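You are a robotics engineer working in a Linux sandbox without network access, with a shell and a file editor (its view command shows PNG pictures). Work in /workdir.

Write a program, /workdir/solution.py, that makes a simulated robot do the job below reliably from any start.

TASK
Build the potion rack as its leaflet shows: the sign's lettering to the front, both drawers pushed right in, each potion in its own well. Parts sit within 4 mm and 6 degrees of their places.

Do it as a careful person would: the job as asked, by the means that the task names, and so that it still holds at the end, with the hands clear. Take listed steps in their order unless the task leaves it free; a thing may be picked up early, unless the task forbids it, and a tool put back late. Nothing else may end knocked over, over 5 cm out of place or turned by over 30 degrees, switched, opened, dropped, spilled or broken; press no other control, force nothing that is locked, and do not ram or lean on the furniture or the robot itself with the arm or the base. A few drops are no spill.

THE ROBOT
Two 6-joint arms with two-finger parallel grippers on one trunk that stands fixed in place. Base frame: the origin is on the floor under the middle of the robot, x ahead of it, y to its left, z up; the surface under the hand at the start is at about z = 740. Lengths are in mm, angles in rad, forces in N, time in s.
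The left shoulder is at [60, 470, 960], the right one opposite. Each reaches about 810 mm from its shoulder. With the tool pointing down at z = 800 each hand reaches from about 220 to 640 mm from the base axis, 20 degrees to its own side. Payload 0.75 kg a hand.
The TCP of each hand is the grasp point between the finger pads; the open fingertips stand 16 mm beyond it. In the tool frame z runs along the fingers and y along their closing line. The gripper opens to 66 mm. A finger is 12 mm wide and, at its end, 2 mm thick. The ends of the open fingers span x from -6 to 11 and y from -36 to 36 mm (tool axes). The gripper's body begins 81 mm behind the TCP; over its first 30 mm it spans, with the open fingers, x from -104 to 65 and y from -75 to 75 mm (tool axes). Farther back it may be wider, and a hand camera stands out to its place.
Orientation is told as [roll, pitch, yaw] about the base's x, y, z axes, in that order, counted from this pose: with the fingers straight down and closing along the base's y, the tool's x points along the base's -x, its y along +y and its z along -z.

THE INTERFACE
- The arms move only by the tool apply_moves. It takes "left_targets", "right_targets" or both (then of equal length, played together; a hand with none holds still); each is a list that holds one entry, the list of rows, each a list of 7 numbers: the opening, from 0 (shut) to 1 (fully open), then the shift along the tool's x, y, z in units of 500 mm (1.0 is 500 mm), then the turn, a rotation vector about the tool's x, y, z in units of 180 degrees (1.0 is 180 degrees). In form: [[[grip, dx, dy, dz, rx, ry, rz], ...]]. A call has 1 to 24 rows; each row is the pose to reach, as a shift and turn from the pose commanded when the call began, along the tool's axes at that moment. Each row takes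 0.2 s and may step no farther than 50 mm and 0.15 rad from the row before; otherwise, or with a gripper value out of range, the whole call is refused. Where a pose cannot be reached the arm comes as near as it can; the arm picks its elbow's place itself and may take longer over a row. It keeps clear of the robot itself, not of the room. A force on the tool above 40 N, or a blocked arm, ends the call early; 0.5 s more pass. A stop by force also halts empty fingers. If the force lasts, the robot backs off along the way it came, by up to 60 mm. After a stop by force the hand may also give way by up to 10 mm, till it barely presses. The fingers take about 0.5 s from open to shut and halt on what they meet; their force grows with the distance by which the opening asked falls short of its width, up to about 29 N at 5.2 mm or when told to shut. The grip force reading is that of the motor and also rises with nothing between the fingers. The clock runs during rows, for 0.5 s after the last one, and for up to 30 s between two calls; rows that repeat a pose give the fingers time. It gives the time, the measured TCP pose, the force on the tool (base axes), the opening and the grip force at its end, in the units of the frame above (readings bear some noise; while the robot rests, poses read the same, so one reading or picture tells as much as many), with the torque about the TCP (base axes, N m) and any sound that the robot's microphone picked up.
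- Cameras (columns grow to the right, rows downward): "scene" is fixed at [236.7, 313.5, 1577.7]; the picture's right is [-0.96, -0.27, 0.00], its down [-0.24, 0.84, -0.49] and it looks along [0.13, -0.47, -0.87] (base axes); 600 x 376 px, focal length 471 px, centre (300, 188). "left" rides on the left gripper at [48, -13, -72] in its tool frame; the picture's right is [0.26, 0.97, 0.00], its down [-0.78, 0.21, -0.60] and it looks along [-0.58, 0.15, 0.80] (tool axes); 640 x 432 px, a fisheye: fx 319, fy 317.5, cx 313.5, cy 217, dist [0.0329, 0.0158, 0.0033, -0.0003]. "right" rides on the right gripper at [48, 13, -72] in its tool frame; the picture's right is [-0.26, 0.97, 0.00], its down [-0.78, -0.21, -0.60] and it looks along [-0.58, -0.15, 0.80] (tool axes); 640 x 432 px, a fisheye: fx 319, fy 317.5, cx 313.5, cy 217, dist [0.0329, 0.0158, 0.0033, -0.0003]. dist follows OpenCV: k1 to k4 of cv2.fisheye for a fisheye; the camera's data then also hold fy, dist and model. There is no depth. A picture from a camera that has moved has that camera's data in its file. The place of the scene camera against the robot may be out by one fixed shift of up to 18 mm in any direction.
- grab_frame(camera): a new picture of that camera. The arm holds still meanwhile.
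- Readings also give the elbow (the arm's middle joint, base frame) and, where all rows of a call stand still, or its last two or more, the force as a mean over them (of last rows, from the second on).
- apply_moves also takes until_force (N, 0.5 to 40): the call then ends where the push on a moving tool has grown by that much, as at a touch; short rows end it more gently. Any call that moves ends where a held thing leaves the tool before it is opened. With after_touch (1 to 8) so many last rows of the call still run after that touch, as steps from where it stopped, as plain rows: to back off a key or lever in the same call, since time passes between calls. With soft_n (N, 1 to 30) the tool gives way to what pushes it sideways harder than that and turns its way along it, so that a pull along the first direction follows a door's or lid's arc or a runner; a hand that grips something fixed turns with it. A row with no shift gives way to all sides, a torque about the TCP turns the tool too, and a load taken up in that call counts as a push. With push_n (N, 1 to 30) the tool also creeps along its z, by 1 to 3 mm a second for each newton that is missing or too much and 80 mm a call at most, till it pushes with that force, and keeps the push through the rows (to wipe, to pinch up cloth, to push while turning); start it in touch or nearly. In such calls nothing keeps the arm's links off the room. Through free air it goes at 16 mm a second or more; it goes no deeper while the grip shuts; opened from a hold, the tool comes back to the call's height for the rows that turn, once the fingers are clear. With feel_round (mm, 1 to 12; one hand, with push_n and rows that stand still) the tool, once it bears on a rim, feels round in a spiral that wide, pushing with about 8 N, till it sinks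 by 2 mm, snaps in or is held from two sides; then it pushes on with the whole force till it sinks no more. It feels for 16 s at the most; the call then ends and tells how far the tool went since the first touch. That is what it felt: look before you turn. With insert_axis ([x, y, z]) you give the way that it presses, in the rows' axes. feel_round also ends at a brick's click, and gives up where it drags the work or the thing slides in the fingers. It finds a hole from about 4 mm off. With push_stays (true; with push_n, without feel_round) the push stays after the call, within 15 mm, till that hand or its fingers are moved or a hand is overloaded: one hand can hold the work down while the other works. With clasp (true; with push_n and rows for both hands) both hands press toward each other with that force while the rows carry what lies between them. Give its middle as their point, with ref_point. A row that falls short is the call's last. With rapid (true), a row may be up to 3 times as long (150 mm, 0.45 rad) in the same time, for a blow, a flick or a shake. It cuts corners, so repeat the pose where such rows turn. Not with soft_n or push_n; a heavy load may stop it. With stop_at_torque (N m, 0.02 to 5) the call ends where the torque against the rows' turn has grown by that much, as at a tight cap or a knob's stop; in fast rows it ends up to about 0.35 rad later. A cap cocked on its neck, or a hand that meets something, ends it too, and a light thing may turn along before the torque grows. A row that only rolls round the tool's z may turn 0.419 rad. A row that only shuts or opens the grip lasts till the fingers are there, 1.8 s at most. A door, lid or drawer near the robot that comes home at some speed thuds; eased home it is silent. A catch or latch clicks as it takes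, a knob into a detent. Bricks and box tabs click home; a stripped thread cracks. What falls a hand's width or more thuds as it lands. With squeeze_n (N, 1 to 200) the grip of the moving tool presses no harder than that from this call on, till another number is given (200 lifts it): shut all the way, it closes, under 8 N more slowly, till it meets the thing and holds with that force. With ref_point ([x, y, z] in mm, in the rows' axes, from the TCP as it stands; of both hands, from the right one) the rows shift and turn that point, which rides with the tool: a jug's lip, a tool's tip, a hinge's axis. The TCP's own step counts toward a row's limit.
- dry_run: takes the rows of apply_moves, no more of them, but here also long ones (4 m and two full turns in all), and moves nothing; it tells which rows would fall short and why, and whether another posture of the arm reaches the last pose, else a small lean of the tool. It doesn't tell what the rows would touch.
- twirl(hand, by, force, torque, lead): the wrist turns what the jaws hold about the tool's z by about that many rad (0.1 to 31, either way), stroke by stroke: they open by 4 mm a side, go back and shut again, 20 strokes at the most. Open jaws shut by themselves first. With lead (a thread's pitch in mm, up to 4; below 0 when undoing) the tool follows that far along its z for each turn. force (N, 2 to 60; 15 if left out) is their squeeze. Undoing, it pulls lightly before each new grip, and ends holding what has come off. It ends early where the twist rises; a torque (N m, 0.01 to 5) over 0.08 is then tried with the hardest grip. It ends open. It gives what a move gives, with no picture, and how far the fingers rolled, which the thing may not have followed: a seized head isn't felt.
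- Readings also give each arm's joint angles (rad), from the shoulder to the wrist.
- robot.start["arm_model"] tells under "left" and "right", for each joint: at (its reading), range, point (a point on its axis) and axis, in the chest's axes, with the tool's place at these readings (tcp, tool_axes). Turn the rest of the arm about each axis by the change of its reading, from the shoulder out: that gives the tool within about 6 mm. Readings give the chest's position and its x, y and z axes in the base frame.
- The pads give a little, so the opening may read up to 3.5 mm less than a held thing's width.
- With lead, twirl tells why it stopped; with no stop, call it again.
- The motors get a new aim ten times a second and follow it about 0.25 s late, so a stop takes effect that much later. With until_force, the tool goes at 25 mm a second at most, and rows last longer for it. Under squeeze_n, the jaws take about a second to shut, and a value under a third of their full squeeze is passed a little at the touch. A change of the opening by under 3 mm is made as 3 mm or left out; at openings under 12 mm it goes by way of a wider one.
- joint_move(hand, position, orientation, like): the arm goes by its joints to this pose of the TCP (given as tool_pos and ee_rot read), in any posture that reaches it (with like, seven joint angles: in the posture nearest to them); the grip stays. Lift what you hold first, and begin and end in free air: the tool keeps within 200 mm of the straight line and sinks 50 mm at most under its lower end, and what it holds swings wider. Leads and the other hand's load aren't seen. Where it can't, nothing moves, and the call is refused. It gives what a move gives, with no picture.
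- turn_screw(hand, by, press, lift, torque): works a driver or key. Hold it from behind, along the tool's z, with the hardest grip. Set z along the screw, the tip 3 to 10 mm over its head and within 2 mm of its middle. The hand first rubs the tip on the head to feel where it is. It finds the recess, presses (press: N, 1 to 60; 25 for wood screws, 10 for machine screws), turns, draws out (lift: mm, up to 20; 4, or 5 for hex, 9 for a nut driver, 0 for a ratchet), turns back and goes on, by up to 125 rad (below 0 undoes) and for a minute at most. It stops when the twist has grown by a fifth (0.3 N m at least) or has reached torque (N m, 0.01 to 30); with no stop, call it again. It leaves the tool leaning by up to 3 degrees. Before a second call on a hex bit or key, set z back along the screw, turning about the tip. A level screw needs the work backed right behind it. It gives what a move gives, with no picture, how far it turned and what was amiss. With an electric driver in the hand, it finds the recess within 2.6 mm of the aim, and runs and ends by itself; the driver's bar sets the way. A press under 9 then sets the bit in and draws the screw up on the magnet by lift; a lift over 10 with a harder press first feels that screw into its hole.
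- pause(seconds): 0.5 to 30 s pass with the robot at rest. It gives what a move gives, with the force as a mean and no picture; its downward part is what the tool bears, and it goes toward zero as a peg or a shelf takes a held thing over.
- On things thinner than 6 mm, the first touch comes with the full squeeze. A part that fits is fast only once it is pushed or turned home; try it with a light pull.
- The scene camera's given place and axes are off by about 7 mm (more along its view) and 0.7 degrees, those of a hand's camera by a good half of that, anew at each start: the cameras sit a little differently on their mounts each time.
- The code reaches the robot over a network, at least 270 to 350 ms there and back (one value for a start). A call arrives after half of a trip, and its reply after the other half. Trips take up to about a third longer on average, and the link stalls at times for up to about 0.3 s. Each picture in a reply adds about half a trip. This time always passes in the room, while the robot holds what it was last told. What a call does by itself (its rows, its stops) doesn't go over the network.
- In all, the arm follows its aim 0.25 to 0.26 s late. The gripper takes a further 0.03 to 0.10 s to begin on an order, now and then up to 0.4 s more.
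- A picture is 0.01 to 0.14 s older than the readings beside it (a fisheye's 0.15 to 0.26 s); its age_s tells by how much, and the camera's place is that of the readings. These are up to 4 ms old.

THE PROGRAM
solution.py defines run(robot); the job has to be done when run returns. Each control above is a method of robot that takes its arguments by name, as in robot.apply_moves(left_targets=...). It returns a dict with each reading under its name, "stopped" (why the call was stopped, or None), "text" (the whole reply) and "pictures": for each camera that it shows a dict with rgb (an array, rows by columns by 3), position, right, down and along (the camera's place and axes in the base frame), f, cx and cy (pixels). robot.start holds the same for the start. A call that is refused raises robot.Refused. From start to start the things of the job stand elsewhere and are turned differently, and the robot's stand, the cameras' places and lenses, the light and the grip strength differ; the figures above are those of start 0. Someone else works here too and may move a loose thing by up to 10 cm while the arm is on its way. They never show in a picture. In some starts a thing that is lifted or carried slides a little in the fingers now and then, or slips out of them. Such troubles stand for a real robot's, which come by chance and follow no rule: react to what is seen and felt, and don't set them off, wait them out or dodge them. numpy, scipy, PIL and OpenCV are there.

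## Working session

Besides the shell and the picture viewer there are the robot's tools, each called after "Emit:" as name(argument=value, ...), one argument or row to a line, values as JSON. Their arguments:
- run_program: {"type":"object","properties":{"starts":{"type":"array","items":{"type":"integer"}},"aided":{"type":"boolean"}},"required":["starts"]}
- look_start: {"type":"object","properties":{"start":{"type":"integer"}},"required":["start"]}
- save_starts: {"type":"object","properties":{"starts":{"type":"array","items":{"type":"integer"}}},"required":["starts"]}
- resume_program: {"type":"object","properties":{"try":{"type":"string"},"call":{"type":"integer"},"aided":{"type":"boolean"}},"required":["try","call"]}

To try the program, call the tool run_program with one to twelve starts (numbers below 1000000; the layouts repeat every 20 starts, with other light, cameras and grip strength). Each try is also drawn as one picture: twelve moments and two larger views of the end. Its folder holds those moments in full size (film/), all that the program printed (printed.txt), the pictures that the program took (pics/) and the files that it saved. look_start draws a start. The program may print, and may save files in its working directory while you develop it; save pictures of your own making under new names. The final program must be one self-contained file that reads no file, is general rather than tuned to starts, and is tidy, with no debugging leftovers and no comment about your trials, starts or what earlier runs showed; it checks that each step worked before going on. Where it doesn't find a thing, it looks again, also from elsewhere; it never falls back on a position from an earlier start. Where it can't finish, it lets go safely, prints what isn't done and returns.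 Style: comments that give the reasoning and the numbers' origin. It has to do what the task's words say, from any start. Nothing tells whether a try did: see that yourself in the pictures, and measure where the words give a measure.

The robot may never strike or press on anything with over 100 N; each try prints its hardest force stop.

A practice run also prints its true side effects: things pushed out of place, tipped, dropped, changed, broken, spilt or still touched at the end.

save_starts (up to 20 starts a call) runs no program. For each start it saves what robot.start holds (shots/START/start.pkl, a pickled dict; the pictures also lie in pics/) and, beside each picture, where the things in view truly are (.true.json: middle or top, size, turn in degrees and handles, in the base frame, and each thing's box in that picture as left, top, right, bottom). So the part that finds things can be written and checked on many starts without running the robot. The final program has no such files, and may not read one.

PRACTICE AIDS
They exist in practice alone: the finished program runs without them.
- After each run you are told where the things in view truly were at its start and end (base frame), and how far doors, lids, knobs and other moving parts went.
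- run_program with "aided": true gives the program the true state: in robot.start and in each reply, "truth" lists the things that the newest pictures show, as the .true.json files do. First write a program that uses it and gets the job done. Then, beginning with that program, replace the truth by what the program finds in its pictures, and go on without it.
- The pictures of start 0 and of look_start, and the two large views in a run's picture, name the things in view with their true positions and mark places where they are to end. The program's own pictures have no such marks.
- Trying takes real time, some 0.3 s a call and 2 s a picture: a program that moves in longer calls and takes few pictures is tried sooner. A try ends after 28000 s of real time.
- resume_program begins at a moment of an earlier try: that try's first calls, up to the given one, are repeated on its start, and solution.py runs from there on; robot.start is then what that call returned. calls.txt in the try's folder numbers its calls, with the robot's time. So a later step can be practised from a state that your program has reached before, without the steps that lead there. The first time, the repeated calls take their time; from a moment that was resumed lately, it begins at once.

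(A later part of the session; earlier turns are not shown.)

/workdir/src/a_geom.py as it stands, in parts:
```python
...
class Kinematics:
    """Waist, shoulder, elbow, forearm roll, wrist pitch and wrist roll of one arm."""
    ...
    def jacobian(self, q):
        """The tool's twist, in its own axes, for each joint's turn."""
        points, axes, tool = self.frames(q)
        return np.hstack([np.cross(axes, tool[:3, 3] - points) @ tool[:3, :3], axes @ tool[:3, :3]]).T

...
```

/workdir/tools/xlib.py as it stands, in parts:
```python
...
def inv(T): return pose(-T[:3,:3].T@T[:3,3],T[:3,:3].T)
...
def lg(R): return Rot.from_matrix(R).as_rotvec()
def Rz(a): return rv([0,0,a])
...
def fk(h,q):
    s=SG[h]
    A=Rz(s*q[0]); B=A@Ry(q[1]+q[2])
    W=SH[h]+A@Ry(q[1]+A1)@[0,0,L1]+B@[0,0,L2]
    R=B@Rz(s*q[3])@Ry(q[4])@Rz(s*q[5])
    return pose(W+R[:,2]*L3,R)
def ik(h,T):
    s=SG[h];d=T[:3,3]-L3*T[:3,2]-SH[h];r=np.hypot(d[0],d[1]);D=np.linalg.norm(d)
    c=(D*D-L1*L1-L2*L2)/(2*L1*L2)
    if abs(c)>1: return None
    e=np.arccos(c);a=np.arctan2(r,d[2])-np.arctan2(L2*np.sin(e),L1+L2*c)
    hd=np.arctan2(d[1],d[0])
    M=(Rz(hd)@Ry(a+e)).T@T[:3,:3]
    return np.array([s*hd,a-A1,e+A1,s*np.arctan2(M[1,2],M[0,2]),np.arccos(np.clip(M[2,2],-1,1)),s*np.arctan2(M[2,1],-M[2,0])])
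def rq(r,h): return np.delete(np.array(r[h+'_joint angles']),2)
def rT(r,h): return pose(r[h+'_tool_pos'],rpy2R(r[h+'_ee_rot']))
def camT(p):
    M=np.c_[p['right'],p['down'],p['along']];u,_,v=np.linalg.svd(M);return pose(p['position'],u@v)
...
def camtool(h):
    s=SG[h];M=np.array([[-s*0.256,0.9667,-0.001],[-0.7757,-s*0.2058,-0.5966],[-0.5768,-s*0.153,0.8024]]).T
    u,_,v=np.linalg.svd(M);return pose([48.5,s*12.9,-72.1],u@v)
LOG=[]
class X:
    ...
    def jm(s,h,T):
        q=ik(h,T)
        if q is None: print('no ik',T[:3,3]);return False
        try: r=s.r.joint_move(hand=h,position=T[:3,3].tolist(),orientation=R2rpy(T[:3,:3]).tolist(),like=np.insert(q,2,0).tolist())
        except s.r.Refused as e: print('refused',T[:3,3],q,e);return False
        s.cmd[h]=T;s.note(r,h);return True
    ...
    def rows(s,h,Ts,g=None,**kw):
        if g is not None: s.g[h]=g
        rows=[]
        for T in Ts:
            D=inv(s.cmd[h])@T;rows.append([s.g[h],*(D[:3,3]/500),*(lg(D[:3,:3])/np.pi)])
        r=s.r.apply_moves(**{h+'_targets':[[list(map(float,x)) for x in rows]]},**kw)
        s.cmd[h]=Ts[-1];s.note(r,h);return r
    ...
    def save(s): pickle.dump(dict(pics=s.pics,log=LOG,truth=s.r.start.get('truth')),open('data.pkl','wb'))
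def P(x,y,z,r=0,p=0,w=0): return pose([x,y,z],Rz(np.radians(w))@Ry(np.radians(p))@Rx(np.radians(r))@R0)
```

View /workdir/tmp/a.png

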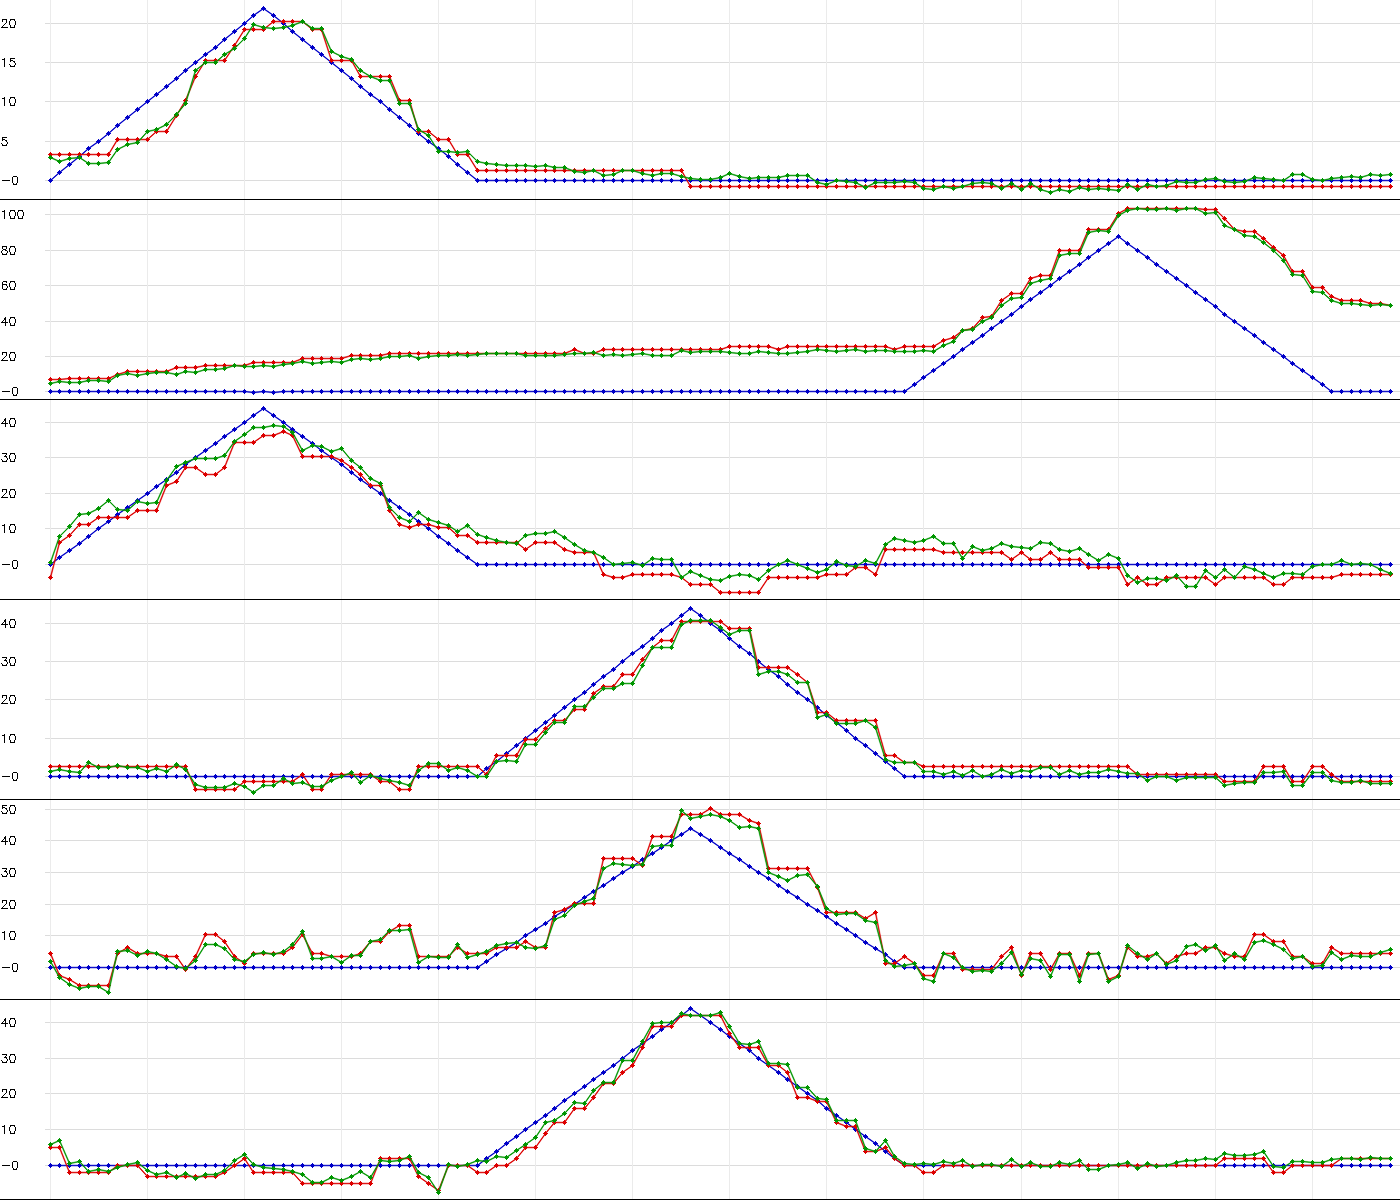

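```bash
cd /workdir && cat > tmp/t.py <<'E'
from xlib import *
np.set_printoptions(precision=2,suppress=True,linewidth=170)
d=pickle.load(open('runs/005_start11/data.pkl','rb'))
def tw(A): return np.r_[A[:3,3],lg(A[:3,:3])*1e3]
for p in d['pics'][:24]:
    h=p['h'];C=camT(p['p'])@inv(camtool(h))
    print(h,tw(inv(rT(p['r'],h))@C),tw(inv(fk(h,rq(p['r'],h)))@C),p['p'].get('age_s'))
print({k:v for k,v in d['pics'][0]['p'].items() if k!='rgb'})
print(d['pics'][0]['truth'])
E
./py tmp/t.py; cat runs/005_start11/printed.txt | head
```

```text
right [-0.23 -0.97  0.37  0.35  2.42 -1.52] [-0.21 -1.66  0.6   1.08  1.52 -0.83] 0.212
right [ 0.03 -1.01  0.61 -0.23  2.76 -2.42] [ 0.33 -1.45  0.78  1.37  2.26 -0.57] 0.212
right [ 0.03 -0.89  0.92  0.67  2.33 -1.57] [-0.12 -1.06  0.84  0.56  1.68 -0.59] 0.198
right [ 0.04 -1.25  0.68 -0.96  2.79 -2.47] [ 0.4  -1.26 -0.03 -0.35  0.87 -1.22] 0.214
right [-0.15 -1.24  0.62  1.07  1.58 -1.82] [ 0.05 -1.55  0.43  0.36  1.61 -1.58] 0.197
right [-0.19 -1.06  0.6   0.33  2.26 -2.8 ] [-0.51 -1.55  0.14 -0.37  1.58  0.88] 0.207
right [-0.15 -1.19  0.62 -0.06  2.77 -0.77] [ 0.31 -1.23 -0.05 -0.84  1.2  -0.11] 0.197
right [-0.27 -0.73  0.52 -1.27  2.4  -2.86] [ 0.15 -0.83  0.03 -0.93  1.25 -1.86] 0.206
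right [-0.21 -0.97  0.54 -0.81  2.92 -1.79] [-0.27 -1.87  0.21  0.89  2.83  0.23] 0.209
right [-0.34 -1.21  0.58  0.21  3.13 -2.28] [ 0.02 -1.38  0.68  1.19  1.49 -2.9 ] 0.198
right [-0.43 -1.21  0.59  0.22  3.3  -2.25] [-0.15 -1.3   0.36  0.39  1.09 -2.81] 0.215
right [-0.04 -0.92  0.57  0.53  1.03 -1.58] [ 0.54 -1.11  0.57  0.59  1.57 -2.86] 0.208
right [-0.12 -0.84  0.38 -1.04  1.82 -1.9 ] [-0.34 -1.08  0.13 -0.73  0.61 -1.68] 0.194
right [-0.28 -1.01  0.75  0.32  1.49 -1.81] [-0.65 -1.52 -0.02  0.2   1.1  -1.2 ] 0.203
right [-0.13 -1.05  0.44  0.5   1.48 -2.83] [-0.51 -1.35  0.2   0.07  0.91 -0.28] 0.213
right [-0.06 -0.93  0.77  0.97  2.3  -1.79] [-0.12 -1.65  0.72  1.53  2.04  0.46] 0.186
right [-0.25 -0.95  0.56 -0.62  2.45 -2.08] [-0.11 -0.98 -0.18 -1.18  1.02 -2.06] 0.199
right [-0.36 -1.11  0.67 -1.    2.25 -2.26] [-0.36 -1.34 -0.26 -0.68  1.42 -1.24] 0.198
right [-0.22 -0.76  0.47 -0.29  0.99 -2.42] [-0.06 -0.76  0.21 -0.84  1.65 -1.64] 0.195
right [-0.26 -0.85  0.27 -1.15  2.5  -2.56] [-0.21 -1.13 -0.32 -0.43  1.3  -0.35] 0.188
right [-0.16 -0.98  0.32  0.02  0.9  -2.18] [-0.16 -1.02 -0.18 -0.03  0.72 -2.46] 0.208
right [-0.09 -0.91  0.2   0.74  3.01 -1.12] [ 0.13 -1.28  0.33  0.42  1.16 -2.32] 0.201
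right [-0.13 -0.96  0.28 -0.1   2.38 -2.99] [-0.17 -1.21 -0.45 -0.22  0.5  -2.06] 0.213
right [-0.05 -1.01  0.72  0.55  2.12 -1.57] [ 0.04 -1.53  0.58  0.97  1.96 -1.42] 0.19
{'position': array([327.1, -17.4, 924.7]), 'right': array([0.26, 0.97, 0.02]), 'down': array([ 0.73, -0.2 ,  0.66]), 'along': array([ 0.64, -0.16, -0.75]), 'f': 319.0, 'cx': 313.5, 'cy': 217.0, 'fy': 317.5, 'dist': array([ 0.03,  0.02,  0.  , -0.  ]), 'model': 'fisheye', 'age_s': 0.212}
[{'name': 'stepped side', 'centre': [518.0, 226.0, 831.0], 'size': [8.0, 112.0, 164.0], 'yaw': 0.0, 'tilt': 0, 'foot_top_z': [749.0, 913.0]}, {'name': 'bottle tread', 'centre': [376.0, 207.0, 756.0], 'size': [166.0, 42.0, 14.0], 'yaw': 81.0, 'tilt': 0, 'foot_top_z': [749.0, 763.0]}, {'name': 'herb drawer', 'centre': [422.0, -201.0, 766.0], 'size': [57.0, 85.0, 34.0], 'yaw': -80.0, 'tilt': 0, 'foot_top_z': [749.0, 783.0]}, {'name': 'stepped side', 'centre': [458.0, 214.0, 831.0], 'size': [8.0, 112.0, 164.0], 'yaw': -180.0, 'tilt': 0, 'foot_top_z': [749.0, 913.0]}, {'name': 'bottle tread', 'centre': [300.0, 195.0, 756.0], 'size': [166.0, 42.0, 14.0], 'yaw': -90.0, 'tilt': 0, 'foot_top_z': [749.0, 763.0]}, {'name': 'herb drawer', 'centre': [422.0, -298.0, 766.0], 'size': [57.0, 85.0, 34.0], 'yaw': -105.0, 'tilt': 0, 'foot_top_z': [749.0, 783.0]}, {'name': 'drawer divider', 'centre': [488.0, 118.0, 773.0], 'size': [8.0, 70.0, 49.0], 'yaw': -90.0, 'tilt': 0, 'foot_top_z': [749.0, 798.0]}, {'name': 'potions sign', 'centre': [521.0, -252.0, 769.0], 'size': [176.0, 6.0, 40.0], 'yaw': -90.0, 'tilt': 0, 'foot_top_z': [749.0, 789.0]}, {'name': 'red potion', 'centre': [330.0, -289.0, 774.0], 'size': [22.0, 22.0, 50.0], 'yaw': -102.0, 'tilt': 0, 'foot_top_z': [749.0, 799.0]}, {'name': 'yellow potion', 'centre': [328.0, -165.0, 774.0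], 'size': [22.0, 22.0, 50.0], 'yaw': -90.0, 'tilt': 0, 'foot_top_z': [749.0, 799.0]}, {'name': 'blue potion', 'centre': [303.0, -333.0, 774.0], 'size': [22.0, 22.0, 50.0], 'yaw': -90.0, 'tilt': 0, 'foot_top_z': [749.0, 799.0]}, {'name': 'green potion', 'centre': [317.0, -210.0, 774.0], 'size': [22.0, 22.0, 50.0], 'yaw': 57.0, 'tilt': 0, 'foot_top_z': [749.0, 799.0]}, {'name': 'potion rack plinth', 'centre': [428.0, -30.0, 764.0], 'size': [190.0, 160.0, 30.0], 'yaw': -90.0, 'tilt': 0, 'foot_top_z': [749.0, 779.0]}, {'name': 'potion rack board', 'centre': [403.0, -30.0, 750.0], 'size': [660.0, 300.0, 21.0], 'yaw': -90.0, 'tilt': 0, 'foot_top_z': [740.0, 761.0]}, {'name': 'potion rack leaflet', 'centre': [700.0, 52.0, 873.0], 'size': [420.0, 193.0, 265.0], 'yaw': -90.0, 'tilt': 0, 'foot_top_z': [740.0, 1005.0]}]
```

```bash
cd /workdir && cat tools/xlib.py > solution.py && cat >> solution.py <<'E'

def run(robot):
    x=X(robot)
    x.jm('left',P(300,330,1030))
    h='right'
    for T0 in (P(300,-30,800,0,-10,0),P(330,-60,800,25,-25,0)):
        x.jm(h,T0);x.rows(h,[T0]*4,0.0)
        def at(dx,dy,z):
            T=T0.copy();T[:3,3]=T0[0,3]+dx-10,T0[1,3]+dy,z;return T
        LOG.append('down')
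        for z in np.arange(790,725,-4.): x.rows(h,[at(0,0,z)]*3)
        for ax in (0,1):
            LOG.append('drag')
            for d in [3,6,9,12,15,18,12,6,0,-3,-6,-9,-12,-15,-18,-12,-6,0]:
                x.rows(h,[at(d*(ax==0),d*(ax==1),730)]*3)
        LOG.append('roll')
        for a in (.1,.2,.1,0,-.1,-.2,-.1,0):
            T=at(0,0,730);T[:3,:3]=T[:3,:3]@Rz(a);x.rows(h,[T]*3)
        LOG.append('up')
        for z in np.arange(734,800,6.): x.rows(h,[at(0,0,z)]*3)
    x.save()
E
```

```text
(no output)
```

Emit:
run_program(
  starts=[11],
  aided=true,
)

```text
start 11: the program ran to its end; ended at 221 s after 149 calls; force stops 2, the hardest at 40 N; side effects: none; picture: runs/007_start11/film.png
truly, at the start (base frame, mm): stepped side middle [518.0, 226.0, 831.0], turned 0.0 degrees; bottle tread middle [376.0, 207.0, 756.0], turned 81.0 degrees; herb drawer middle [422.0, -201.0, 766.0], turned -80.0 degrees; stepped side middle [458.0, 214.0, 831.0], turned -180.0 degrees; bottle tread middle [300.0, 195.0, 756.0], turned -90.0 degrees; herb drawer middle [422.0, -298.0, 766.0], turned -105.0 degrees; drawer divider middle [488.0, 118.0, 773.0], turned -90.0 degrees; potions sign middle [521.0, -252.0, 769.0], turned -90.0 degrees; red potion middle [330.0, -289.0, 774.0], turned -102.0 degrees; yellow potion middle [328.0, -165.0, 774.0], turned -90.0 degrees; blue potion middle [303.0, -333.0, 774.0], turned -90.0 degrees; green potion middle [317.0, -210.0, 774.0], turned 57.0 degrees; potion rack plinth middle [428.0, -30.0, 764.0], turned -90.0 degrees; potion rack board middle [403.0, -30.0, 750.0], turned -90.0 degrees; potion rack leaflet middle [700.0, 52.0, 873.0], turned -90.0 degrees
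truly, at the end (base frame, mm): stepped side middle [518.0, 226.0, 831.0], turned 0.0 degrees; bottle tread middle [376.0, 207.0, 756.0], turned 81.0 degrees; herb drawer middle [422.0, -201.0, 766.0], turned -80.0 degrees; stepped side middle [458.0, 214.0, 831.0], turned 180.0 degrees; bottle tread middle [300.0, 195.0, 756.0], turned -90.0 degrees; herb drawer middle [422.0, -298.0, 766.0], turned -105.0 degrees; drawer divider middle [488.0, 118.0, 773.0], turned -90.0 degrees; potions sign middle [521.0, -252.0, 769.0], turned -90.0 degrees; red potion middle [330.0, -289.0, 774.0], turned -102.0 degrees; yellow potion middle [328.0, -165.0, 774.0], turned -90.0 degrees; blue potion middle [303.0, -333.0, 774.0], turned -90.0 degrees; green potion middle [317.0, -210.0, 774.0], turned 57.0 degrees; potion rack board middle [403.0, -30.0, 750.0], turned -90.0 degrees; potion rack plinth middle [428.0, -30.0, 764.0], turned -90.0 degrees; potion rack leaflet middle [700.0, 52.0, 873.0], turned -90.0 degrees
STOP stopped in row 3 (right hand): the force on the tool passed its limit at 40 N (the readings are from after the stop); the commanded pose is now the measured one
STOP stopped in row 2 (right hand): the force on the tool passed its limit at 40 N (the readings are from after the stop); the commanded pose is now the measured one
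```

```bash
cd /workdir && cat > tmp/t.py <<'E'
from xlib import *
import sys; sys.path.insert(0,'src')
from a_geom import Kinematics
np.set_printoptions(precision=1,suppress=True,linewidth=190)
d=pickle.load(open('runs/007_start11/data.pkl','rb'))
st=pickle.load(open('shots/11/start.pkl','rb'))
K=Kinematics(st['arm_model']['right'],st['chest position'])
h='right';X=[];Y=[]
for l in d['log']:
    if not isinstance(l,dict): print(l);continue
    if l['h']!=h: continue
    r=l['r'];T=rT(r,h);q=ik(h,T);c=ik(h,l['cmd']);F=np.array(r[h+'_wrist_force']);M=np.array(r[h+'_moment'])
    tau=K.jacobian(q).T@np.r_[T[:3,:3].T@F/1000,T[:3,:3].T@M]
    print(l['cmd'][:3,3],T[:3,3],F,(c-q)*1e3,tau*10,'STOP' if r['stopped'] else '')
E
./py tmp/t.py
```

```text
[300. -30. 800.] [300.9 -31.2 798.8] [0.6 1.  1.2] [ 3.4 -2.8  1.2 -2.6 -2.6 -0.3] [-0.3 -7.  -6.5 -0.4 -1.5 -0. ] 
[300. -30. 800.] [300.3 -32.2 795.9] [0.6 1.8 1.1] [ 3.3 -6.9 -2.3 -2.6  1.1  3.4] [ 1.5 -7.8 -8.9 -0.4 -3.1  0.1] 
down
[290. -30. 790.] [289.6 -31.  787.7] [0.9 1.8 0.8] [ 1.4 -4.7  0.6 -4.4 -1.9 -0.5] [ 0.3 -6.5 -8.6 -0.7 -3.2 -0.2] 
[290. -30. 786.] [289.6 -31.  783.2] [0.4 1.1 1.3] [ 1.4 -5.7  0.6 -4.3 -0.8 -0.7] [ 0.8 -7.5 -6.7 -0.2 -1.5 -0.1] 
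[290. -30. 782.] [289.4 -31.2 780. ] [1.1 1.1 1.6] [ 1.2 -3.5 -0.6 -4.5 -1.9 -0.6] [-2.5 -9.8 -8.8 -1.5 -2.1  0.1] 
[290. -30. 778.] [289.2 -31.2 775.7] [0.6 0.8 0.7] [ 0.7 -4.2 -0.3 -4.2 -2.1  0.6] [-0.9 -4.6 -4.8 -0.7 -1.3 -0. ] 
[290. -30. 774.] [289.1 -31.9 771.4] [-0.3  0.3  1.4] [ 0.4 -3.7 -2.8 -2.  -1.6  0.7] [ 1.7 -6.3 -3.2  0.5  0.4  0.2] 
[290. -30. 770.] [289.  -31.8 767.4] [1.1 0.5 1.4] [ 0.1 -3.9 -2.4 -2.  -1.8  0.5] [-4.3 -7.9 -6.2 -1.4 -0.8  0.5] 
[290. -30. 766.] [289.1 -31.9 763.3] [0.4 0.2 1.2] [ 0.7 -3.1 -4.5 -2.6  1.5  1.2] [-1.5 -5.8 -3.5 -0.5  0.1  0.1] 
[290. -30. 762.] [289.3 -31.6 762.9] [-1.6 -2.8 10.8] [ 0.7  4.1 -4.  -3.1 -4.8  2.7] [  0.7 -45.8 -13.5  -0.6   6.3  -0.2] 
[290. -30. 758.] [289.5 -31.2 763. ] [-4.  -5.7 14.5] [  1.1  12.6  -4.   -5.6 -10.8   8.1] [  4.6 -55.8  -7.8   0.7  13.9  -0.4] 
[290. -30. 754.] [290.3 -30.  762.9] [-4.8 -8.5 17.9] [  1.3  19.9  -2.9  -5.3 -13.4   9.5] [  1.8 -67.2  -5.6  -0.3  19.2  -0.6] 
[290. -30. 750.] [290.8 -28.5 762.9] [-4.6 -9.  20.8] [  1.   29.1  -5.2  -4.7 -10.7   7.9] [  0.  -80.5 -11.1  -1.4  19.9  -0.8] 
[290. -30. 746.] [291.4 -27.8 763. ] [ -5.3 -11.6  25.4] [  0.7  38.   -6.8  -2.5 -13.    7.4] [ -3.  -97.8 -12.3  -2.4  25.   -0.8] 
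[290. -30. 742.] [291.8 -26.6 763. ] [ -7.6 -12.9  29.2] [  0.6  45.   -4.2  -4.2 -19.1  10. ] [   4.5 -113.1  -14.4   -0.6   27.8   -1. ] 
[290. -30. 738.] [292.2 -25.4 763. ] [ -7.3 -14.5  29.9] [ -0.1  54.   -6.5  -2.7 -18.5   6.5] [  -0.6 -114.5  -11.5   -1.9   30.    -0.9] 
[290. -30. 734.] [292.3 -21.7 763. ] [-0.2  2.1  0.2] [ -2.1  58.6   0.4  -5.7 -20.3   6.6] [ 5.4 -5.8 -8.6  1.3 -5.   0.6] STOP
[290. -30. 730.] [292.8 -22.7 762.8] [0.2 0.5 0.5] [ -0.4  69.1  -4.9  -7.1 -25.   10.1] [ 0.1 -2.8 -2.6  0.1 -0.4  0.1] 
[290. -30. 726.] [293.7 -21.3 762.9] [ 1.  -0.4  1.2] [  0.4  78.1  -6.7  -7.8 -23.3  12.6] [-5.7 -5.4 -2.6 -1.7  0.8  0.2] 
drag
[293. -30. 730.] [293.8 -21.5 762.8] [-1.6  0.1  2.6] [ -4.   72.4 -12.4  -8.3 -12.8  10.6] [  7.3 -13.   -5.6   2.2  -0.9   0.3] 
[296. -30. 730.] [295.2 -22.6 762.6] [-2.5 -1.6  1.1] [ -6.   74.1 -16.6  -8.8 -15.3   7.5] [ 7.2 -1.4  5.8  2.6  3.5  0.3] 
[299. -30. 730.] [300.7 -23.7 764.4] [-1.5 -4.4  1.5] [ -1.5  76.9 -15.2  -6.9 -20.1  10.3] [-3.6  0.6 12.8 -0.1  8.1 -0.1] 
[302. -30. 730.] [303.2 -24.2 764.2] [-1.6 -4.  -0.2] [ -2.   78.1 -19.   -6.6 -17.7   9.2] [-2.8  8.4 15.8  0.6  7.6  0.3] 
[305. -30. 730.] [306.9 -25.3 763.7] [-2.2 -3.2  1.1] [  0.1  78.3 -21.7  -6.1 -15.9   9.5] [ 2.4  1.4 11.1  1.   6.6 -0.4] 
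[308. -30. 730.] [309.7 -24.8 764.5] [-1.7 -4.7  0.8] [ -0.2  79.8 -21.9  -7.5 -15.2  11.2] [-4.   4.5 15.5 -0.2  8.7 -0. ] 
[302. -30. 730.] [307.6 -24.  764.2] [1.1 0.8 1.6] [  6.2  73.1  -8.9  -9.  -20.1  15.7] [ -2.9 -10.   -8.2  -1.2  -2.   -0. ] 
[296. -30. 730.] [303.4 -23.8 762.5] [1.5 2.5 5.4] [  8.1  66.2  -1.4  -4.7 -22.9  12.9] [ -1.1 -32.2 -24.2  -1.7  -5.7   0.4] 
[290. -30. 730.] [302.8 -24.1 762.6] [4.9 3.5 6.6] [ 17.   63.2   4.9   0.2 -21.3  14.2] [-13.4 -43.2 -36.5  -6.9 -10.   -0.1] 
[287. -30. 730.] [299.9 -24.1 762.8] [5.5 3.4 6. ] [ 17.3  63.8   4.8   0.4 -21.8  14.4] [-16.4 -40.9 -36.   -7.5 -10.6   0. ] 
[284. -30. 730.] [296.9 -23.8 762.8] [6.3 2.3 6.6] [ 16.4  63.8   4.8   3.2 -21.1  13.7] [-23.3 -42.2 -34.6  -8.9  -8.5   0.6] 
[281. -30. 730.] [295.6 -23.7 763. ] [5.5 2.9 7. ] [ 19.5  62.3   9.1   2.8 -23.7  15.6] [-18.1 -44.1 -36.   -7.9  -8.8   0.3] 
[278. -30. 730.] [292.1 -24.  762.7] [6.6 3.4 6.7] [ 18.5  64.4   3.4   6.1 -18.1  11.8] [-21.9 -44.  -38.3  -9.2  -9.9   0.2] 
[275. -30. 730.] [289.1 -23.8 762.6] [6.4 2.6 6.1] [ 18.1  63.1   6.1   6.9 -21.5  11. ] [-22.3 -40.3 -34.5  -9.4  -9.2  -0.3] 
[272. -30. 730.] [285.9 -23.8 762.9] [5.7 3.4 7.6] [ 18.1  65.2   3.4   6.8 -19.   11.1] [-17.9 -47.9 -39.5  -8.4  -9.9   0. ] 
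[278. -30. 730.] [285.2 -23.6 762.7] [3.2 0.1 4.8] [  6.   71.   -9.7   5.6 -13.2   5.6] [-14.1 -27.4 -18.2  -6.   -3.2   0.1] 
[284. -30. 730.] [286.2 -25.  763. ] [-1.6 -3.   0.5] [  0.3  76.8 -19.2  -4.5 -16.9  10. ] [ 0.1  3.2 10.7  1.2  5.5  0.4] 
[290. -30. 730.] [292.3 -24.2 763.8] [-2.1 -3.8  0.9] [ -0.2  76.1 -15.2  -5.7 -20.2  10.9] [ 0.9  3.4 13.5  0.8  7.6 -0.3] 
drag
[290. -27. 730.] [293.4 -22.2 764.6] [-1.8 -4.1  0.2] [  2.1  79.3 -19.4  -3.  -17.7   9.1] [-1.1  6.9 15.6  0.3  7.9 -0.3] 
[290. -24. 730.] [294.2 -20.2 764.4] [-0.6 -4.2  0.7] [  5.1  79.7 -21.6  -5.2 -16.3  11.2] [-7.   3.5 12.7 -1.2  7.3  0. ] 
[290. -21. 730.] [294.5 -17.  764.6] [-1.8 -3.5  0.7] [  5.2  78.4 -18.7  -4.7 -19.1   9.2] [ 0.3  3.2 12.   0.6  6.6 -0.3] 
[290. -18. 730.] [294.1 -14.2 763.5] [-1.5 -3.6  0.4] [  4.6  76.7 -20.6  -3.8 -16.   11.3] [-1.2  5.1 13.  -0.   7.1 -0.4] 
[290. -15. 730.] [294.6 -11.1 764.4] [-1.3 -4.4  0.3] [  4.7  78.  -20.7  -1.4 -16.1   8.2] [-3.9  6.8 15.6 -0.6  8.5 -0.4] 
[290. -12. 730.] [294.1  -7.5 764.2] [-2.4 -5.1  1.6] [  3.4  76.5 -19.2  -1.3 -15.9   8.7] [-0.8  1.8 15.6  0.7  9.9  0.1] 
[290. -18. 730.] [293.6  -9.  762.4] [1.6 5.3 6.3] [ -0.4  63.4   1.6  -4.8 -22.2   9.6] [  4.6 -42.4 -36.2  -1.1 -11.2   0.3] 
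[290. -24. 730.] [292.6 -12.7 762.6] [2.  8.1 5.3] [ -3.4  63.5   3.3  -6.7 -17.3   9.3] [  9.2 -43.1 -44.6  -0.1 -17.3   0.5] 
[290. -30. 730.] [291.7 -18.4 762.5] [1.9 7.1 4.8] [ -4.6  64.1   3.5  -9.9 -18.8  10.4] [  7.1 -38.7 -40.1   0.1 -15.5   0.9] 
[290. -33. 730.] [291.5 -21.7 762.7] [1.8 6.9 4.2] [ -4.8  65.9   1.4 -10.2 -18.5  10.4] [  7.5 -34.6 -37.3  -0.1 -14.5   0.4] 
[290. -36. 730.] [291.  -24.6 762.8] [2.  6.5 5.4] [ -5.9  66.8   0.7 -10.4 -18.9   9.6] [  5.7 -39.9 -39.3  -1.  -14.    0.4] 
[290. -39. 730.] [290.9 -27.6 762.6] [1.2 7.  4.8] [ -5.9  67.4  -0.5 -10.9 -17.3   9.9] [ 10.4 -37.1 -38.5   0.7 -14.6   0.5] 
[290. -42. 730.] [290.7 -30.  762.6] [2.4 7.2 4.8] [ -6.9  66.6   1.9 -11.5 -19.    9.6] [  5.4 -38.4 -41.2  -0.5 -15.7   0.7] 
[290. -45. 730.] [290.6 -32.6 762.6] [0.7 7.1 5.1] [ -7.2  67.    1.9 -12.4 -17.8   8.1] [ 12.9 -38.  -38.8   1.2 -14.5   0.4] 
[290. -48. 730.] [290.5 -35.2 762.5] [1.9 7.3 6.8] [ -8.3  67.2   1.4 -10.4 -15.8   7.6] [  8.  -47.7 -45.8  -0.3 -16.    0.6] 
[290. -42. 730.] [290.9 -36.5 762.7] [-3.  -4.   0.5] [ -2.5  77.6 -19.8  -5.9 -16.8   6.3] [ 4.   6.5 17.1  2.4  8.5 -0.1] 
[290. -36. 730.] [293.1 -31.7 763.9] [-1.7 -4.5  1.1] [  2.1  80.6 -22.6  -3.4 -15.1   7.2] [-2.5  3.4 15.1 -0.1  8.7 -0.4] 
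[290. -30. 730.] [293.5 -25.8 763.4] [-2.7 -4.4  1.2] [  3.3  77.5 -19.7  -5.  -17.2   9.3] [ 2.1  3.4 15.8  1.2  9.  -0.3] 
roll
[290. -30. 730.] [294.  -25.  763.6] [-0.8 -4.1  1.7] [  3.1  73.2  -9.8  -5.7 -27.4  12.1] [-5.6 -1.1 10.6 -1.4  7.5 -0.3] 
[290. -30. 730.] [293.8 -24.3 763.6] [-0.6 -0.7  0.5] [  1.9  72.6  -8.8  -4.4 -26.2  10.7] [ 1.1 -0.3  2.5  0.5  2.  -0.1] 
[290. -30. 730.] [293.4 -24.1 763.4] [-0.6 -1.3  0.4] [  1.4  72.3  -8.9  -5.6 -25.6   5.5] [-0.2  0.1  3.7  0.2  2.  -0.1] 
[290. -30. 730.] [293.3 -24.1 763.4] [-0.6 -1.  -0.2] [  1.8  72.3  -8.6  -7.7 -26.    8.6] [0.1 3.3 5.  0.8 2.3 0.2] 
[290. -30. 730.] [293.6 -23.8 763.4] [-0.5 -1.6  0.9] [  1.8  71.8  -7.9  -6.4 -25.   10.9] [-1.6 -0.9  4.4  0.2  3.5  0.1] 
[290. -30. 730.] [293.4 -23.6 763.3] [0.3 0.1 0.7] [  1.6  71.5  -7.7  -7.6 -24.6   7.7] [-1.7 -3.  -1.7 -0.5  0.6  0.4] 
[290. -30. 730.] [293.4 -23.3 763.2] [-0.5  0.4  1. ] [  1.9  70.4  -5.7  -9.7 -25.7  18.3] [ 3.4 -4.4 -2.2  0.8  0.2 -0.3] 
[290. -30. 730.] [293.3 -24.  763.1] [-1.4 -3.1  0.4] [  1.6  70.7  -6.7  -7.7 -27.7  17.3] [-0.9  4.  11.2  0.4  5.9  0. ] 
up
[290. -30. 734.] [292.6 -25.3 763. ] [-0.9 -3.1  0.4] [  1.   61.1  -3.7  -6.9 -30.2  13. ] [-3.1  3.1 10.  -0.3  5.2  0.1] 
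[290. -30. 740.] [291.7 -27.7 762.8] [ 0.3  0.7 -1.1] [  1.5  48.7  -3.8  -7.1 -29.   11.5] [ 0.3  3.4 -0.6  0.2 -1.9  0.1] 
[290. -30. 746.] [290.8 -29.4 762.9] [ 0.2  1.3 -3. ] [  1.5  35.6  -1.1  -7.7 -29.5  12.1] [ 2.5 11.4  1.7  0.8 -3.3 -0.2] 
[290. -30. 752.] [290.9 -29.5 769.1] [ 0.7  1.1 -1.7] [  1.4  35.7  -0.7  -6.3 -29.8  11.2] [-0.5  5.2 -1.4 -0.2 -3.1  0.1] 
[290. -30. 758.] [290.9 -29.3 775.1] [ 0.8  2.1 -2.2] [  1.2  34.7   1.5  -6.3 -30.9  11.1] [ 1.2  5.8 -3.8  0.1 -5.2  0.2] 
[290. -30. 764.] [290.4 -29.8 780.3] [ 1.3  1.7 -2.6] [  0.8  33.2   1.3  -6.3 -31.6  10.3] [-1.5  8.3 -1.9 -1.  -4.5 -0.2] 
[290. -30. 770.] [290.2 -30.5 785.6] [-0.1  0.5 -2.7] [  1.   32.1   0.8  -6.3 -32.1  10.2] [ 1.8 12.   4.8  1.  -1.3 -0.1] 
[290. -30. 776.] [290.2 -30.2 791.5] [ 0.2  0.1 -1.9] [  1.1  31.6   1.3  -6.9 -30.3  10.6] [-0.3  8.2  3.4 -0.  -1.1 -0.2] 
[290. -30. 782.] [290.3 -30.2 798.2] [ 0.5  1.  -2.6] [  1.3  32.4   2.5  -7.1 -31.9  13.2] [ 0.1 10.2  2.   0.5 -2.8  0.1] 
[290. -30. 788.] [289.8 -30.9 803.6] [-0.3  0.3 -1.6] [  0.6  32.1   0.7  -5.8 -31.9  11.3] [ 2.2  7.2  3.2  0.8 -0.7 -0.1] 
[290. -30. 794.] [289.8 -31.3 809. ] [ 1.3  0.3 -3. ] [  1.   31.5  -0.5  -5.4 -30.1  11.1] [-4.9 12.7  4.3 -1.1 -1.9  0. ] 
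[330. -60. 800.] [326.7 -64.4 780.8] [ 1.7  2.9 -2.1] [ -2.2 -41.9   5.5 -11.8  -3.9   6.2] [ 0.3  4.5 -7.4 -0.1 -2.   0.2] 
[330. -60. 800.] [326.7 -64.6 781. ] [ 1.2  3.1 -2.1] [ -1.8 -41.    3.7   0.3  -2.4  -2.3] [ 2.8  4.6 -7.2 -0.1 -2.6  0.2] 
down
[320. -60. 790.] [319.5 -63.6 779.2] [ 1.2  0.4 -1.4] [  2.7 -23.5   2.2  -3.6  -0.3  -0.3] [-4.3  5.3  0.3  0.   2.   0.1] 
[320. -60. 786.] [319.5 -62.6 780.1] [ 1.   0.6 -0.3] [  0.7 -11.8  -0.5  -3.5  -2.6  -0.1] [-2.6 -0.3 -3.3 -0.5  1.2 -0.3] 
[320. -60. 782.] [320.2 -61.4 780.4] [-1.4  0.4 -0.2] [  0.6  -2.6  -1.7   6.9  -2.9 -10.8] [ 6.3  1.6  2.   0.4 -2.1  0.2] 
[320. -60. 778.] [319.9 -62.1 776. ] [ 0.1 -0.2  1.1] [  1.6  -2.2  -4.   11.6  -0.9 -15.7] [-1.5 -5.3 -2.7  0.3  1.   0.4] 
[320. -60. 774.] [319.4 -62.2 771.5] [-0.3 -0.7  1.7] [  0.5  -3.   -4.3   7.9  -1.7 -11.4] [-0.9 -7.2 -1.9 -0.1  1.2  0. ] 
[320. -60. 770.] [319.2 -62.5 767.5] [-0.1  0.2  2. ] [ 1.8 -2.2 -5.3  4.6  1.6 -6.3] [  0.5 -10.1  -6.2   0.1   0.4   0.4] 
[320. -60. 766.] [318.9 -62.  765.4] [-1.8 -3.5  5.3] [ 1.9  2.8 -6.1 -8.9  4.6  5.3] [ -1.8 -17.3   2.6   0.4   1.4   0.3] 
[320. -60. 762.] [319.6 -60.3 765.7] [-4.  -6.5 13.1] [  1.3  11.5  -7.2  19.1   3.6 -22.1] [  0.3 -48.1  -3.6   0.2   1.5   0.4] 
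[320. -60. 758.] [320.4 -58.3 766.1] [-5.7 -8.5 18.7] [  0.6  19.9  -6.6  30.1   2.7 -33.5] [  2.  -69.8  -7.8   0.1   2.6   0.4] 
[320. -60. 754.] [321.1 -56.9 766.4] [ -6.6 -10.3  21.9] [  0.5  29.2  -6.5  14.3   3.7 -17.7] [  1.4 -81.7  -8.4   0.2   3.3   0.6] 
[320. -60. 750.] [321.6 -55.4 766.7] [ -8.3 -10.8  25. ] [ -0.9  38.3  -8.3  26.7   0.6 -30.8] [  7.1 -94.8 -12.1  -0.2   3.2   0.5] 
[320. -60. 746.] [322.4 -53.6 767. ] [ -9.7 -13.2  29.7] [-1.1 46.9 -7.1 12.7  2.  18.3] [   7.7 -112.8  -13.8   -1.     4.5   -0.2] 
[320. -60. 742.] [322.6 -51.5 767.6] [-11.4 -14.   33. ] [-2.2 56.4 -8.2 30.8  2.  65.1] [  14.  -126.   -16.6   -3.     4.9   -1.9] 
[320. -60. 738.] [322.9 -50.8 767.3] [0.4 2.2 3.4] [ -3.4  65.8  -6.6 -47.4   6.6 148.9] [  3.8 -21.9 -19.2  -0.9   4.    0.1] STOP
[320. -60. 734.] [323.7 -49.6 768.3] [-0.4 -0.2  2. ] [   -1.8    77.4    -9.9   -21.1     8.6 -6138.3] [ 2.1 -8.4 -3.3 -0.7 -0.1 -0.5] 
[320. -60. 730.] [324.2 -48.4 768.1] [-1.7 -2.   8.2] [   -1.9    86.    -10.6   -28.2    10.6 -6085.2] [  3.9 -34.7 -11.5  -2.3   2.9  -1.6] 
[320. -60. 726.] [324.9 -47.2 768.3] [-5.2 -4.8 14.5] [   -2.7    95.4   -11.9   -39.5    10.3 -6052.4] [ 11.9 -57.5 -11.7  -3.    1.9  -2.1] 
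drag
[323. -60. 730.] [325.2 -47.3 768. ] [-4.1 -2.2 10.6] [   -9.1    85.    -12.9   -21.4     1.8 -6090.7] [ 13.1 -45.1 -13.8  -2.9   2.3  -1.8] 
[326. -60. 730.] [327.1 -47.2 767.9] [-3.1 -2.1  7.2] [  -12.     85.4   -13.5   -41.1     1.9 -6090.3] [  8.6 -29.9  -7.1  -1.9   1.3  -1.3] 
[329. -60. 730.] [330.4 -46.9 768.1] [-3.6 -1.5  6.1] [  -10.7    85.2   -11.2   -48.      6.2 -6092. ] [ 12.5 -24.8  -4.9  -2.2  -0.8  -1.6] 
[332. -60. 730.] [332.8 -46.7 767.7] [-3.4 -2.3  6.6] [  -13.1    83.9   -11.3   -59.      3.8 -6089.7] [  8.7 -26.   -3.7  -1.1  -0.2  -0.7] 
[335. -60. 730.] [335.6 -46.9 767.5] [-3.  -1.5  5.2] [  -13.5    83.7   -11.3   -72.      4.5 -6094.2] [  8.8 -20.8  -3.4  -0.8  -0.6  -0.4] 
[338. -60. 730.] [338.8 -46.9 767.5] [-3.1 -2.3  5.7] [  -12.9    83.3   -10.8   -72.1     5.4 -6097.8] [  6.8 -22.1  -2.   -0.4  -0.4  -0.1] 
[332. -60. 730.] [339.  -46.4 767.8] [0.6 0.2 0.8] [   -0.4    77.8     2.3   -59.2    11.4 -6091.1] [-1.2 -4.2 -3.5 -0.6  0.8 -0.5] 
[326. -60. 730.] [338.  -46.6 768. ] [4.  3.6 6. ] [    5.8    73.4     8.2   -50.1     1.5 -6083.9] [ -5.7 -40.3 -38.2  -2.7  11.8  -1. ] 
[320. -60. 730.] [334.1 -48.  768.1] [5.3 3.6 5.8] [   11.4    74.4     6.1   -27.7    -0.6 -6091.2] [-11.5 -40.2 -40.1  -2.7  14.5  -1.1] 
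[317. -60. 730.] [331.7 -48.2 768.2] [5.4 2.4 6. ] [   12.6    74.8     6.6   -34.7    -0.8 -6084.5] [-14.6 -39.1 -36.4  -3.1  14.8  -1.9] 
[314. -60. 730.] [328.8 -48.7 768.2] [6.  1.7 7.4] [   14.     75.8     3.6   -12.2    -2.1 -6094.9] [-19.5 -45.3 -38.9  -2.6  17.5  -1.4] 
[311. -60. 730.] [325.8 -48.8 768.3] [6.3 2.5 6.9] [   13.5    76.6     4.    -30.4    -2.3 -6076.9] [-18.2 -44.2 -40.7  -3.1  17.1  -1.7] 
[308. -60. 730.] [323.1 -48.6 768.5] [6.  1.8 7.6] [   13.8    76.8     3.7   -22.9    -4.5 -6081. ] [-18.8 -45.7 -39.1  -3.2  17.3  -1.9] 
[305. -60. 730.] [321.6 -48.5 768.6] [7.  2.6 7.5] [   16.7    75.8     6.1   -21.     -4.6 -6079.3] [-21.1 -47.5 -43.7  -3.4  19.2  -1.9] 
[302. -60. 730.] [318.3 -48.3 768.5] [5.3 1.8 7.7] [   16.3    75.8     5.1   -10.9    -6.2 -6088.1] [-15.7 -45.1 -37.6  -3.6  16.1  -2.2] 
[308. -60. 730.] [317.8 -48.2 768.4] [2.5 2.3 8.2] [    2.7    80.6    -6.2    -9.1   -10.5 -6090. ] [ -3.7 -47.4 -36.9  -3.6  13.8  -1.8] 
[314. -60. 730.] [318.2 -48.  768.2] [-4.7 -4.8 13.4] [   -6.5    85.1   -13.2   -19.1    -4.9 -6090.1] [  8.5 -53.7 -10.9  -2.3   4.4  -1.5] 
[320. -60. 730.] [320.7 -47.8 768.2] [-4.3 -1.2  7.9] [  -11.4    88.2   -17.1   -25.1     1.7 -6089.4] [ 16.  -32.9  -9.1  -2.2  -0.6  -1.1] 
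drag
[320. -57. 730.] [323.  -46.6 768.1] [-3.2 -3.7  7.4] [   -4.9    88.    -18.6   -10.6     1.4 -6131.1] [  4.3 -27.4  -1.1  -1.    1.3  -0.9] 
[320. -54. 730.] [324.8 -44.6 767.6] [-2.7 -4.9  6.9] [ -2.6  85.5 -17.6 -21.7  -3.5 125.6] [ -1.2 -23.6   3.4   0.    1.6  -0.2] 
[320. -51. 730.] [326.2 -41.9 767.4] [-2.8 -5.6  6.6] [ -0.3  83.5 -15.3 -27.4  -4.5 130.1] [ -3.  -21.4   6.5   0.4   2.   -0.1] 
[320. -48. 730.] [326.7 -39.6 767.3] [-0.8 -4.5  5.1] [  2.   83.5 -15.7 -28.1  -2.6 133.9] [ -8.5 -18.    2.5  -0.3   5.   -0.7] 
[320. -45. 730.] [326.9 -37.2 767.3] [-1.7 -5.2  6.8] [  2.6  83.6 -18.5  -4.4  -5.6 108.8] [ -6.3 -24.4   2.    0.1   3.9  -0.2] 
[320. -42. 730.] [326.3 -34.4 767. ] [-0.2 -4.3  5. ] [  1.8  83.3 -19.6  -2.2  -5.8 106.2] [-10.8 -18.4   0.9   0.3   5.5   0. ] 
[320. -48. 730.] [325.7 -32.9 767.2] [1.6 2.9 2.9] [ -5.5  73.4   2.4 -31.6  -0.8 135.7] [  0.1 -21.7 -22.3  -0.5   4.6   0.7] 
[320. -54. 730.] [324.8 -36.1 767.2] [3.1 6.2 5.3] [ -8.8  71.    8.  -18.9   2.  122.3] [  3.3 -41.1 -44.2  -2.1   9.    0.4] 
[320. -60. 730.] [324.2 -40.8 767.9] [1.8 5.8 6.5] [  -11.2    72.9    11.5   -48.      6.9 -6081.2] [  9.  -44.4 -43.1  -3.3   8.2  -0.8] 
[320. -63. 730.] [324.  -43.  768.3] [0.7 6.5 6.5] [  -12.2    73.7    13.3   -53.4     9.5 -6045.8] [ 16.  -44.1 -43.   -4.    6.5  -1.3] 
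[320. -66. 730.] [324.4 -46.2 768.1] [0.3 6.3 6.5] [  -12.5    73.8    15.3   -85.     11.5 -6013.2] [ 17.3 -43.2 -41.5  -4.5   6.4  -1.8] 
[320. -69. 730.] [324.6 -48.6 768.1] [1.  6.4 6.1] [  -13.1    73.4    18.1   -97.2    13.9 -5990.7] [ 14.8 -41.8 -42.   -4.5   7.4  -1.9] 
[320. -72. 730.] [325.2 -51.1 767.9] [0.2 5.8 5.9] [  -14.4    72.4    25.2  -168.2    19.8 -5938. ] [ 16.2 -40.1 -38.7  -4.4   6.5  -1.9] 
[320. -75. 730.] [325.3 -51.5 767.9] [0.1 6.9 4.9] [  -17.8    69.1    34.5  -197.9    23.6 -5911. ] [ 19.4 -36.9 -39.7  -4.4   5.6  -1.7] 
[320. -78. 730.] [325.6 -54.2 768.1] [1.2 6.  6.3] [  -18.3    69.8    37.1  -218.8    27.8 -5875.3] [ 12.2 -43.  -42.4  -4.    8.9  -1.5] 
[320. -72. 730.] [326.3 -55.8 767.7] [-0.3  1.2  5.7] [  -10.     78.1    16.5  -217.5    18.9 -5936.4] [  4.8 -30.7 -20.5  -1.8   5.2  -0.6] 
[320. -66. 730.] [327.1 -53.6 767.7] [-2.4 -4.4  5.7] [   -4.     81.8     6.5  -207.2    14.3 -5975.5] [ -1.5 -18.9   4.2  -0.3   1.8  -0.6] 
[320. -60. 730.] [327.4 -47.4 767. ] [-1.6 -3.6  4.5] [   -3.5    78.1    10.6  -242.1    12.7 -5940. ] [ -2.9 -15.2   3.    0.1   2.2  -0.2] 
roll
[320. -60. 730.] [326.5 -46.  767. ] [-0.9 -2.7  3.6] [   -6.2    76.8    12.5  -233.4    12.7 -5949.3] [ -3.  -12.6   1.2   0.2   1.4   0. ] 
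[320. -60. 730.] [326.4 -45.9 766.9] [ 0.1 -0.8  3.8] [   -7.2    76.3    12.7  -236.3    10.8 -5873.1] [ -1.2 -17.2  -7.6  -2.    3.   -1.7] 
[320. -60. 730.] [326.1 -45.1 767.1] [-0.1 -2.5  3.7] [   -7.5    75.9    12.2  -200.5    10.8 -5977.3] [ -6.  -14.2  -1.4   0.2   3.1   0.1] 
[320. -60. 730.] [325.9 -44.7 767.3] [-0.5 -1.4  4.5] [   -8.7    76.     14.8  -235.     12.1 -5946.9] [ -1.7 -19.6  -6.7   0.1   2.5   0.4] 
[320. -60. 730.] [325.8 -43.4 767.5] [ 0.  -0.4  3.3] [  -9.5   74.6   16.7 -211.1   12.3  304. ] [ -1.  -15.8  -7.9  -0.3   2.3   0.1] 
[320. -60. 730.] [325.4 -43.3 767.5] [-0.8  0.4  5. ] [ -12.4   74.7   18.9 -263.7   10.1  361.5] [  4.3 -25.7 -14.8  -0.7   2.3   0.3] 
[320. -60. 730.] [325.4 -42.6 767.8] [-0.2 -0.2  0.1] [ -11.8   74.4   18.4 -222.9   10.8  330.1] [ 0.1 -0.4  0.4 -0.4  0.8 -0.4] 
[320. -60. 730.] [325.2 -42.5 767.6] [-1.  -0.5  1.4] [  -12.1    73.9    17.6  -208.5     9.9 -5971.6] [ 2.8 -5.4 -0.4  0.  -0.5  0.2] 
up
[320. -60. 734.] [325.5 -44.  766.8] [1.2 2.7 2.7] [  -10.6    62.1    20.   -201.7     6.  -5981.5] [  1.6 -20.2 -20.7  -0.9   4.1   0.3] 
[320. -60. 740.] [324.8 -45.5 766.5] [ 2.1  1.7 -0.3] [ -12.3   46.8   24.2 -224.6   -1.   324.4] [ -4.6  -4.1 -10.2  -0.5   3.4   0. ] 
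[320. -60. 746.] [323.  -48.8 766.6] [ 1.2  2.5 -3.2] [ -11.6   37.1   22.6 -267.8   -0.9  367.4] [ 1.3 10.6 -2.3 -0.3 -0.7 -0.2] 
[320. -60. 752.] [322.4 -48.2 773.3] [ 0.5  2.4 -2.1] [ -14.9   37.6   22.9 -266.5   -8.8  360.5] [ 3.7  6.2 -3.4 -0.3 -1.2 -0.1] 
[320. -60. 758.] [321.8 -48.4 779.1] [ 0.8  3.1 -2.8] [ -15.4   37.3   21.9 -254.8  -11.8  350.1] [ 4.4  8.  -4.7 -0.5 -1.8 -0.2] 
[320. -60. 764.] [321.8 -48.4 784.9] [ 0.4  2.6 -3.6] [ -15.7   36.    25.1 -279.4  -16.5  372.9] [ 4.9 13.1  0.1 -0.2 -2.3 -0.2] 
[320. -60. 770.] [320.7 -48.2 790.8] [ 1.9  2.9 -2.9] [ -17.2   35.8   25.3 -275.4  -19.2  368.5] [ 0.1  8.5 -5.3 -0.9 -1.3 -0.6] 
[320. -60. 776.] [320.3 -47.7 797.8] [ 0.9  2.9 -2.9] [ -17.7   37.4   25.5 -251.8  -21.1  344.2] [ 4.1  9.6 -3.1  0.  -3.4  0.1] 
[320. -60. 782.] [319.7 -47.8 803.3] [ 0.9  1.7 -3.3] [ -18.4   36.1   26.3 -237.5  -24.6  331.2] [ 1.2 13.   2.1  0.1 -1.7 -0.1] 
[320. -60. 788.] [319.6 -48.1 807.9] [ 1.3  2.2 -2.7] [ -18.2   32.3   26.  -187.9  -26.   281.6] [ 0.5  9.1 -2.1 -0.1 -1.8  0. ] 
[320. -60. 794.] [319.2 -48.1 814.2] [ 1.5  1.3 -2.6] [ -19.8   32.5   26.7 -161.8  -30.9  252.9] [-2.3  9.7  0.4 -0.4 -0.4 -0.4] 
```

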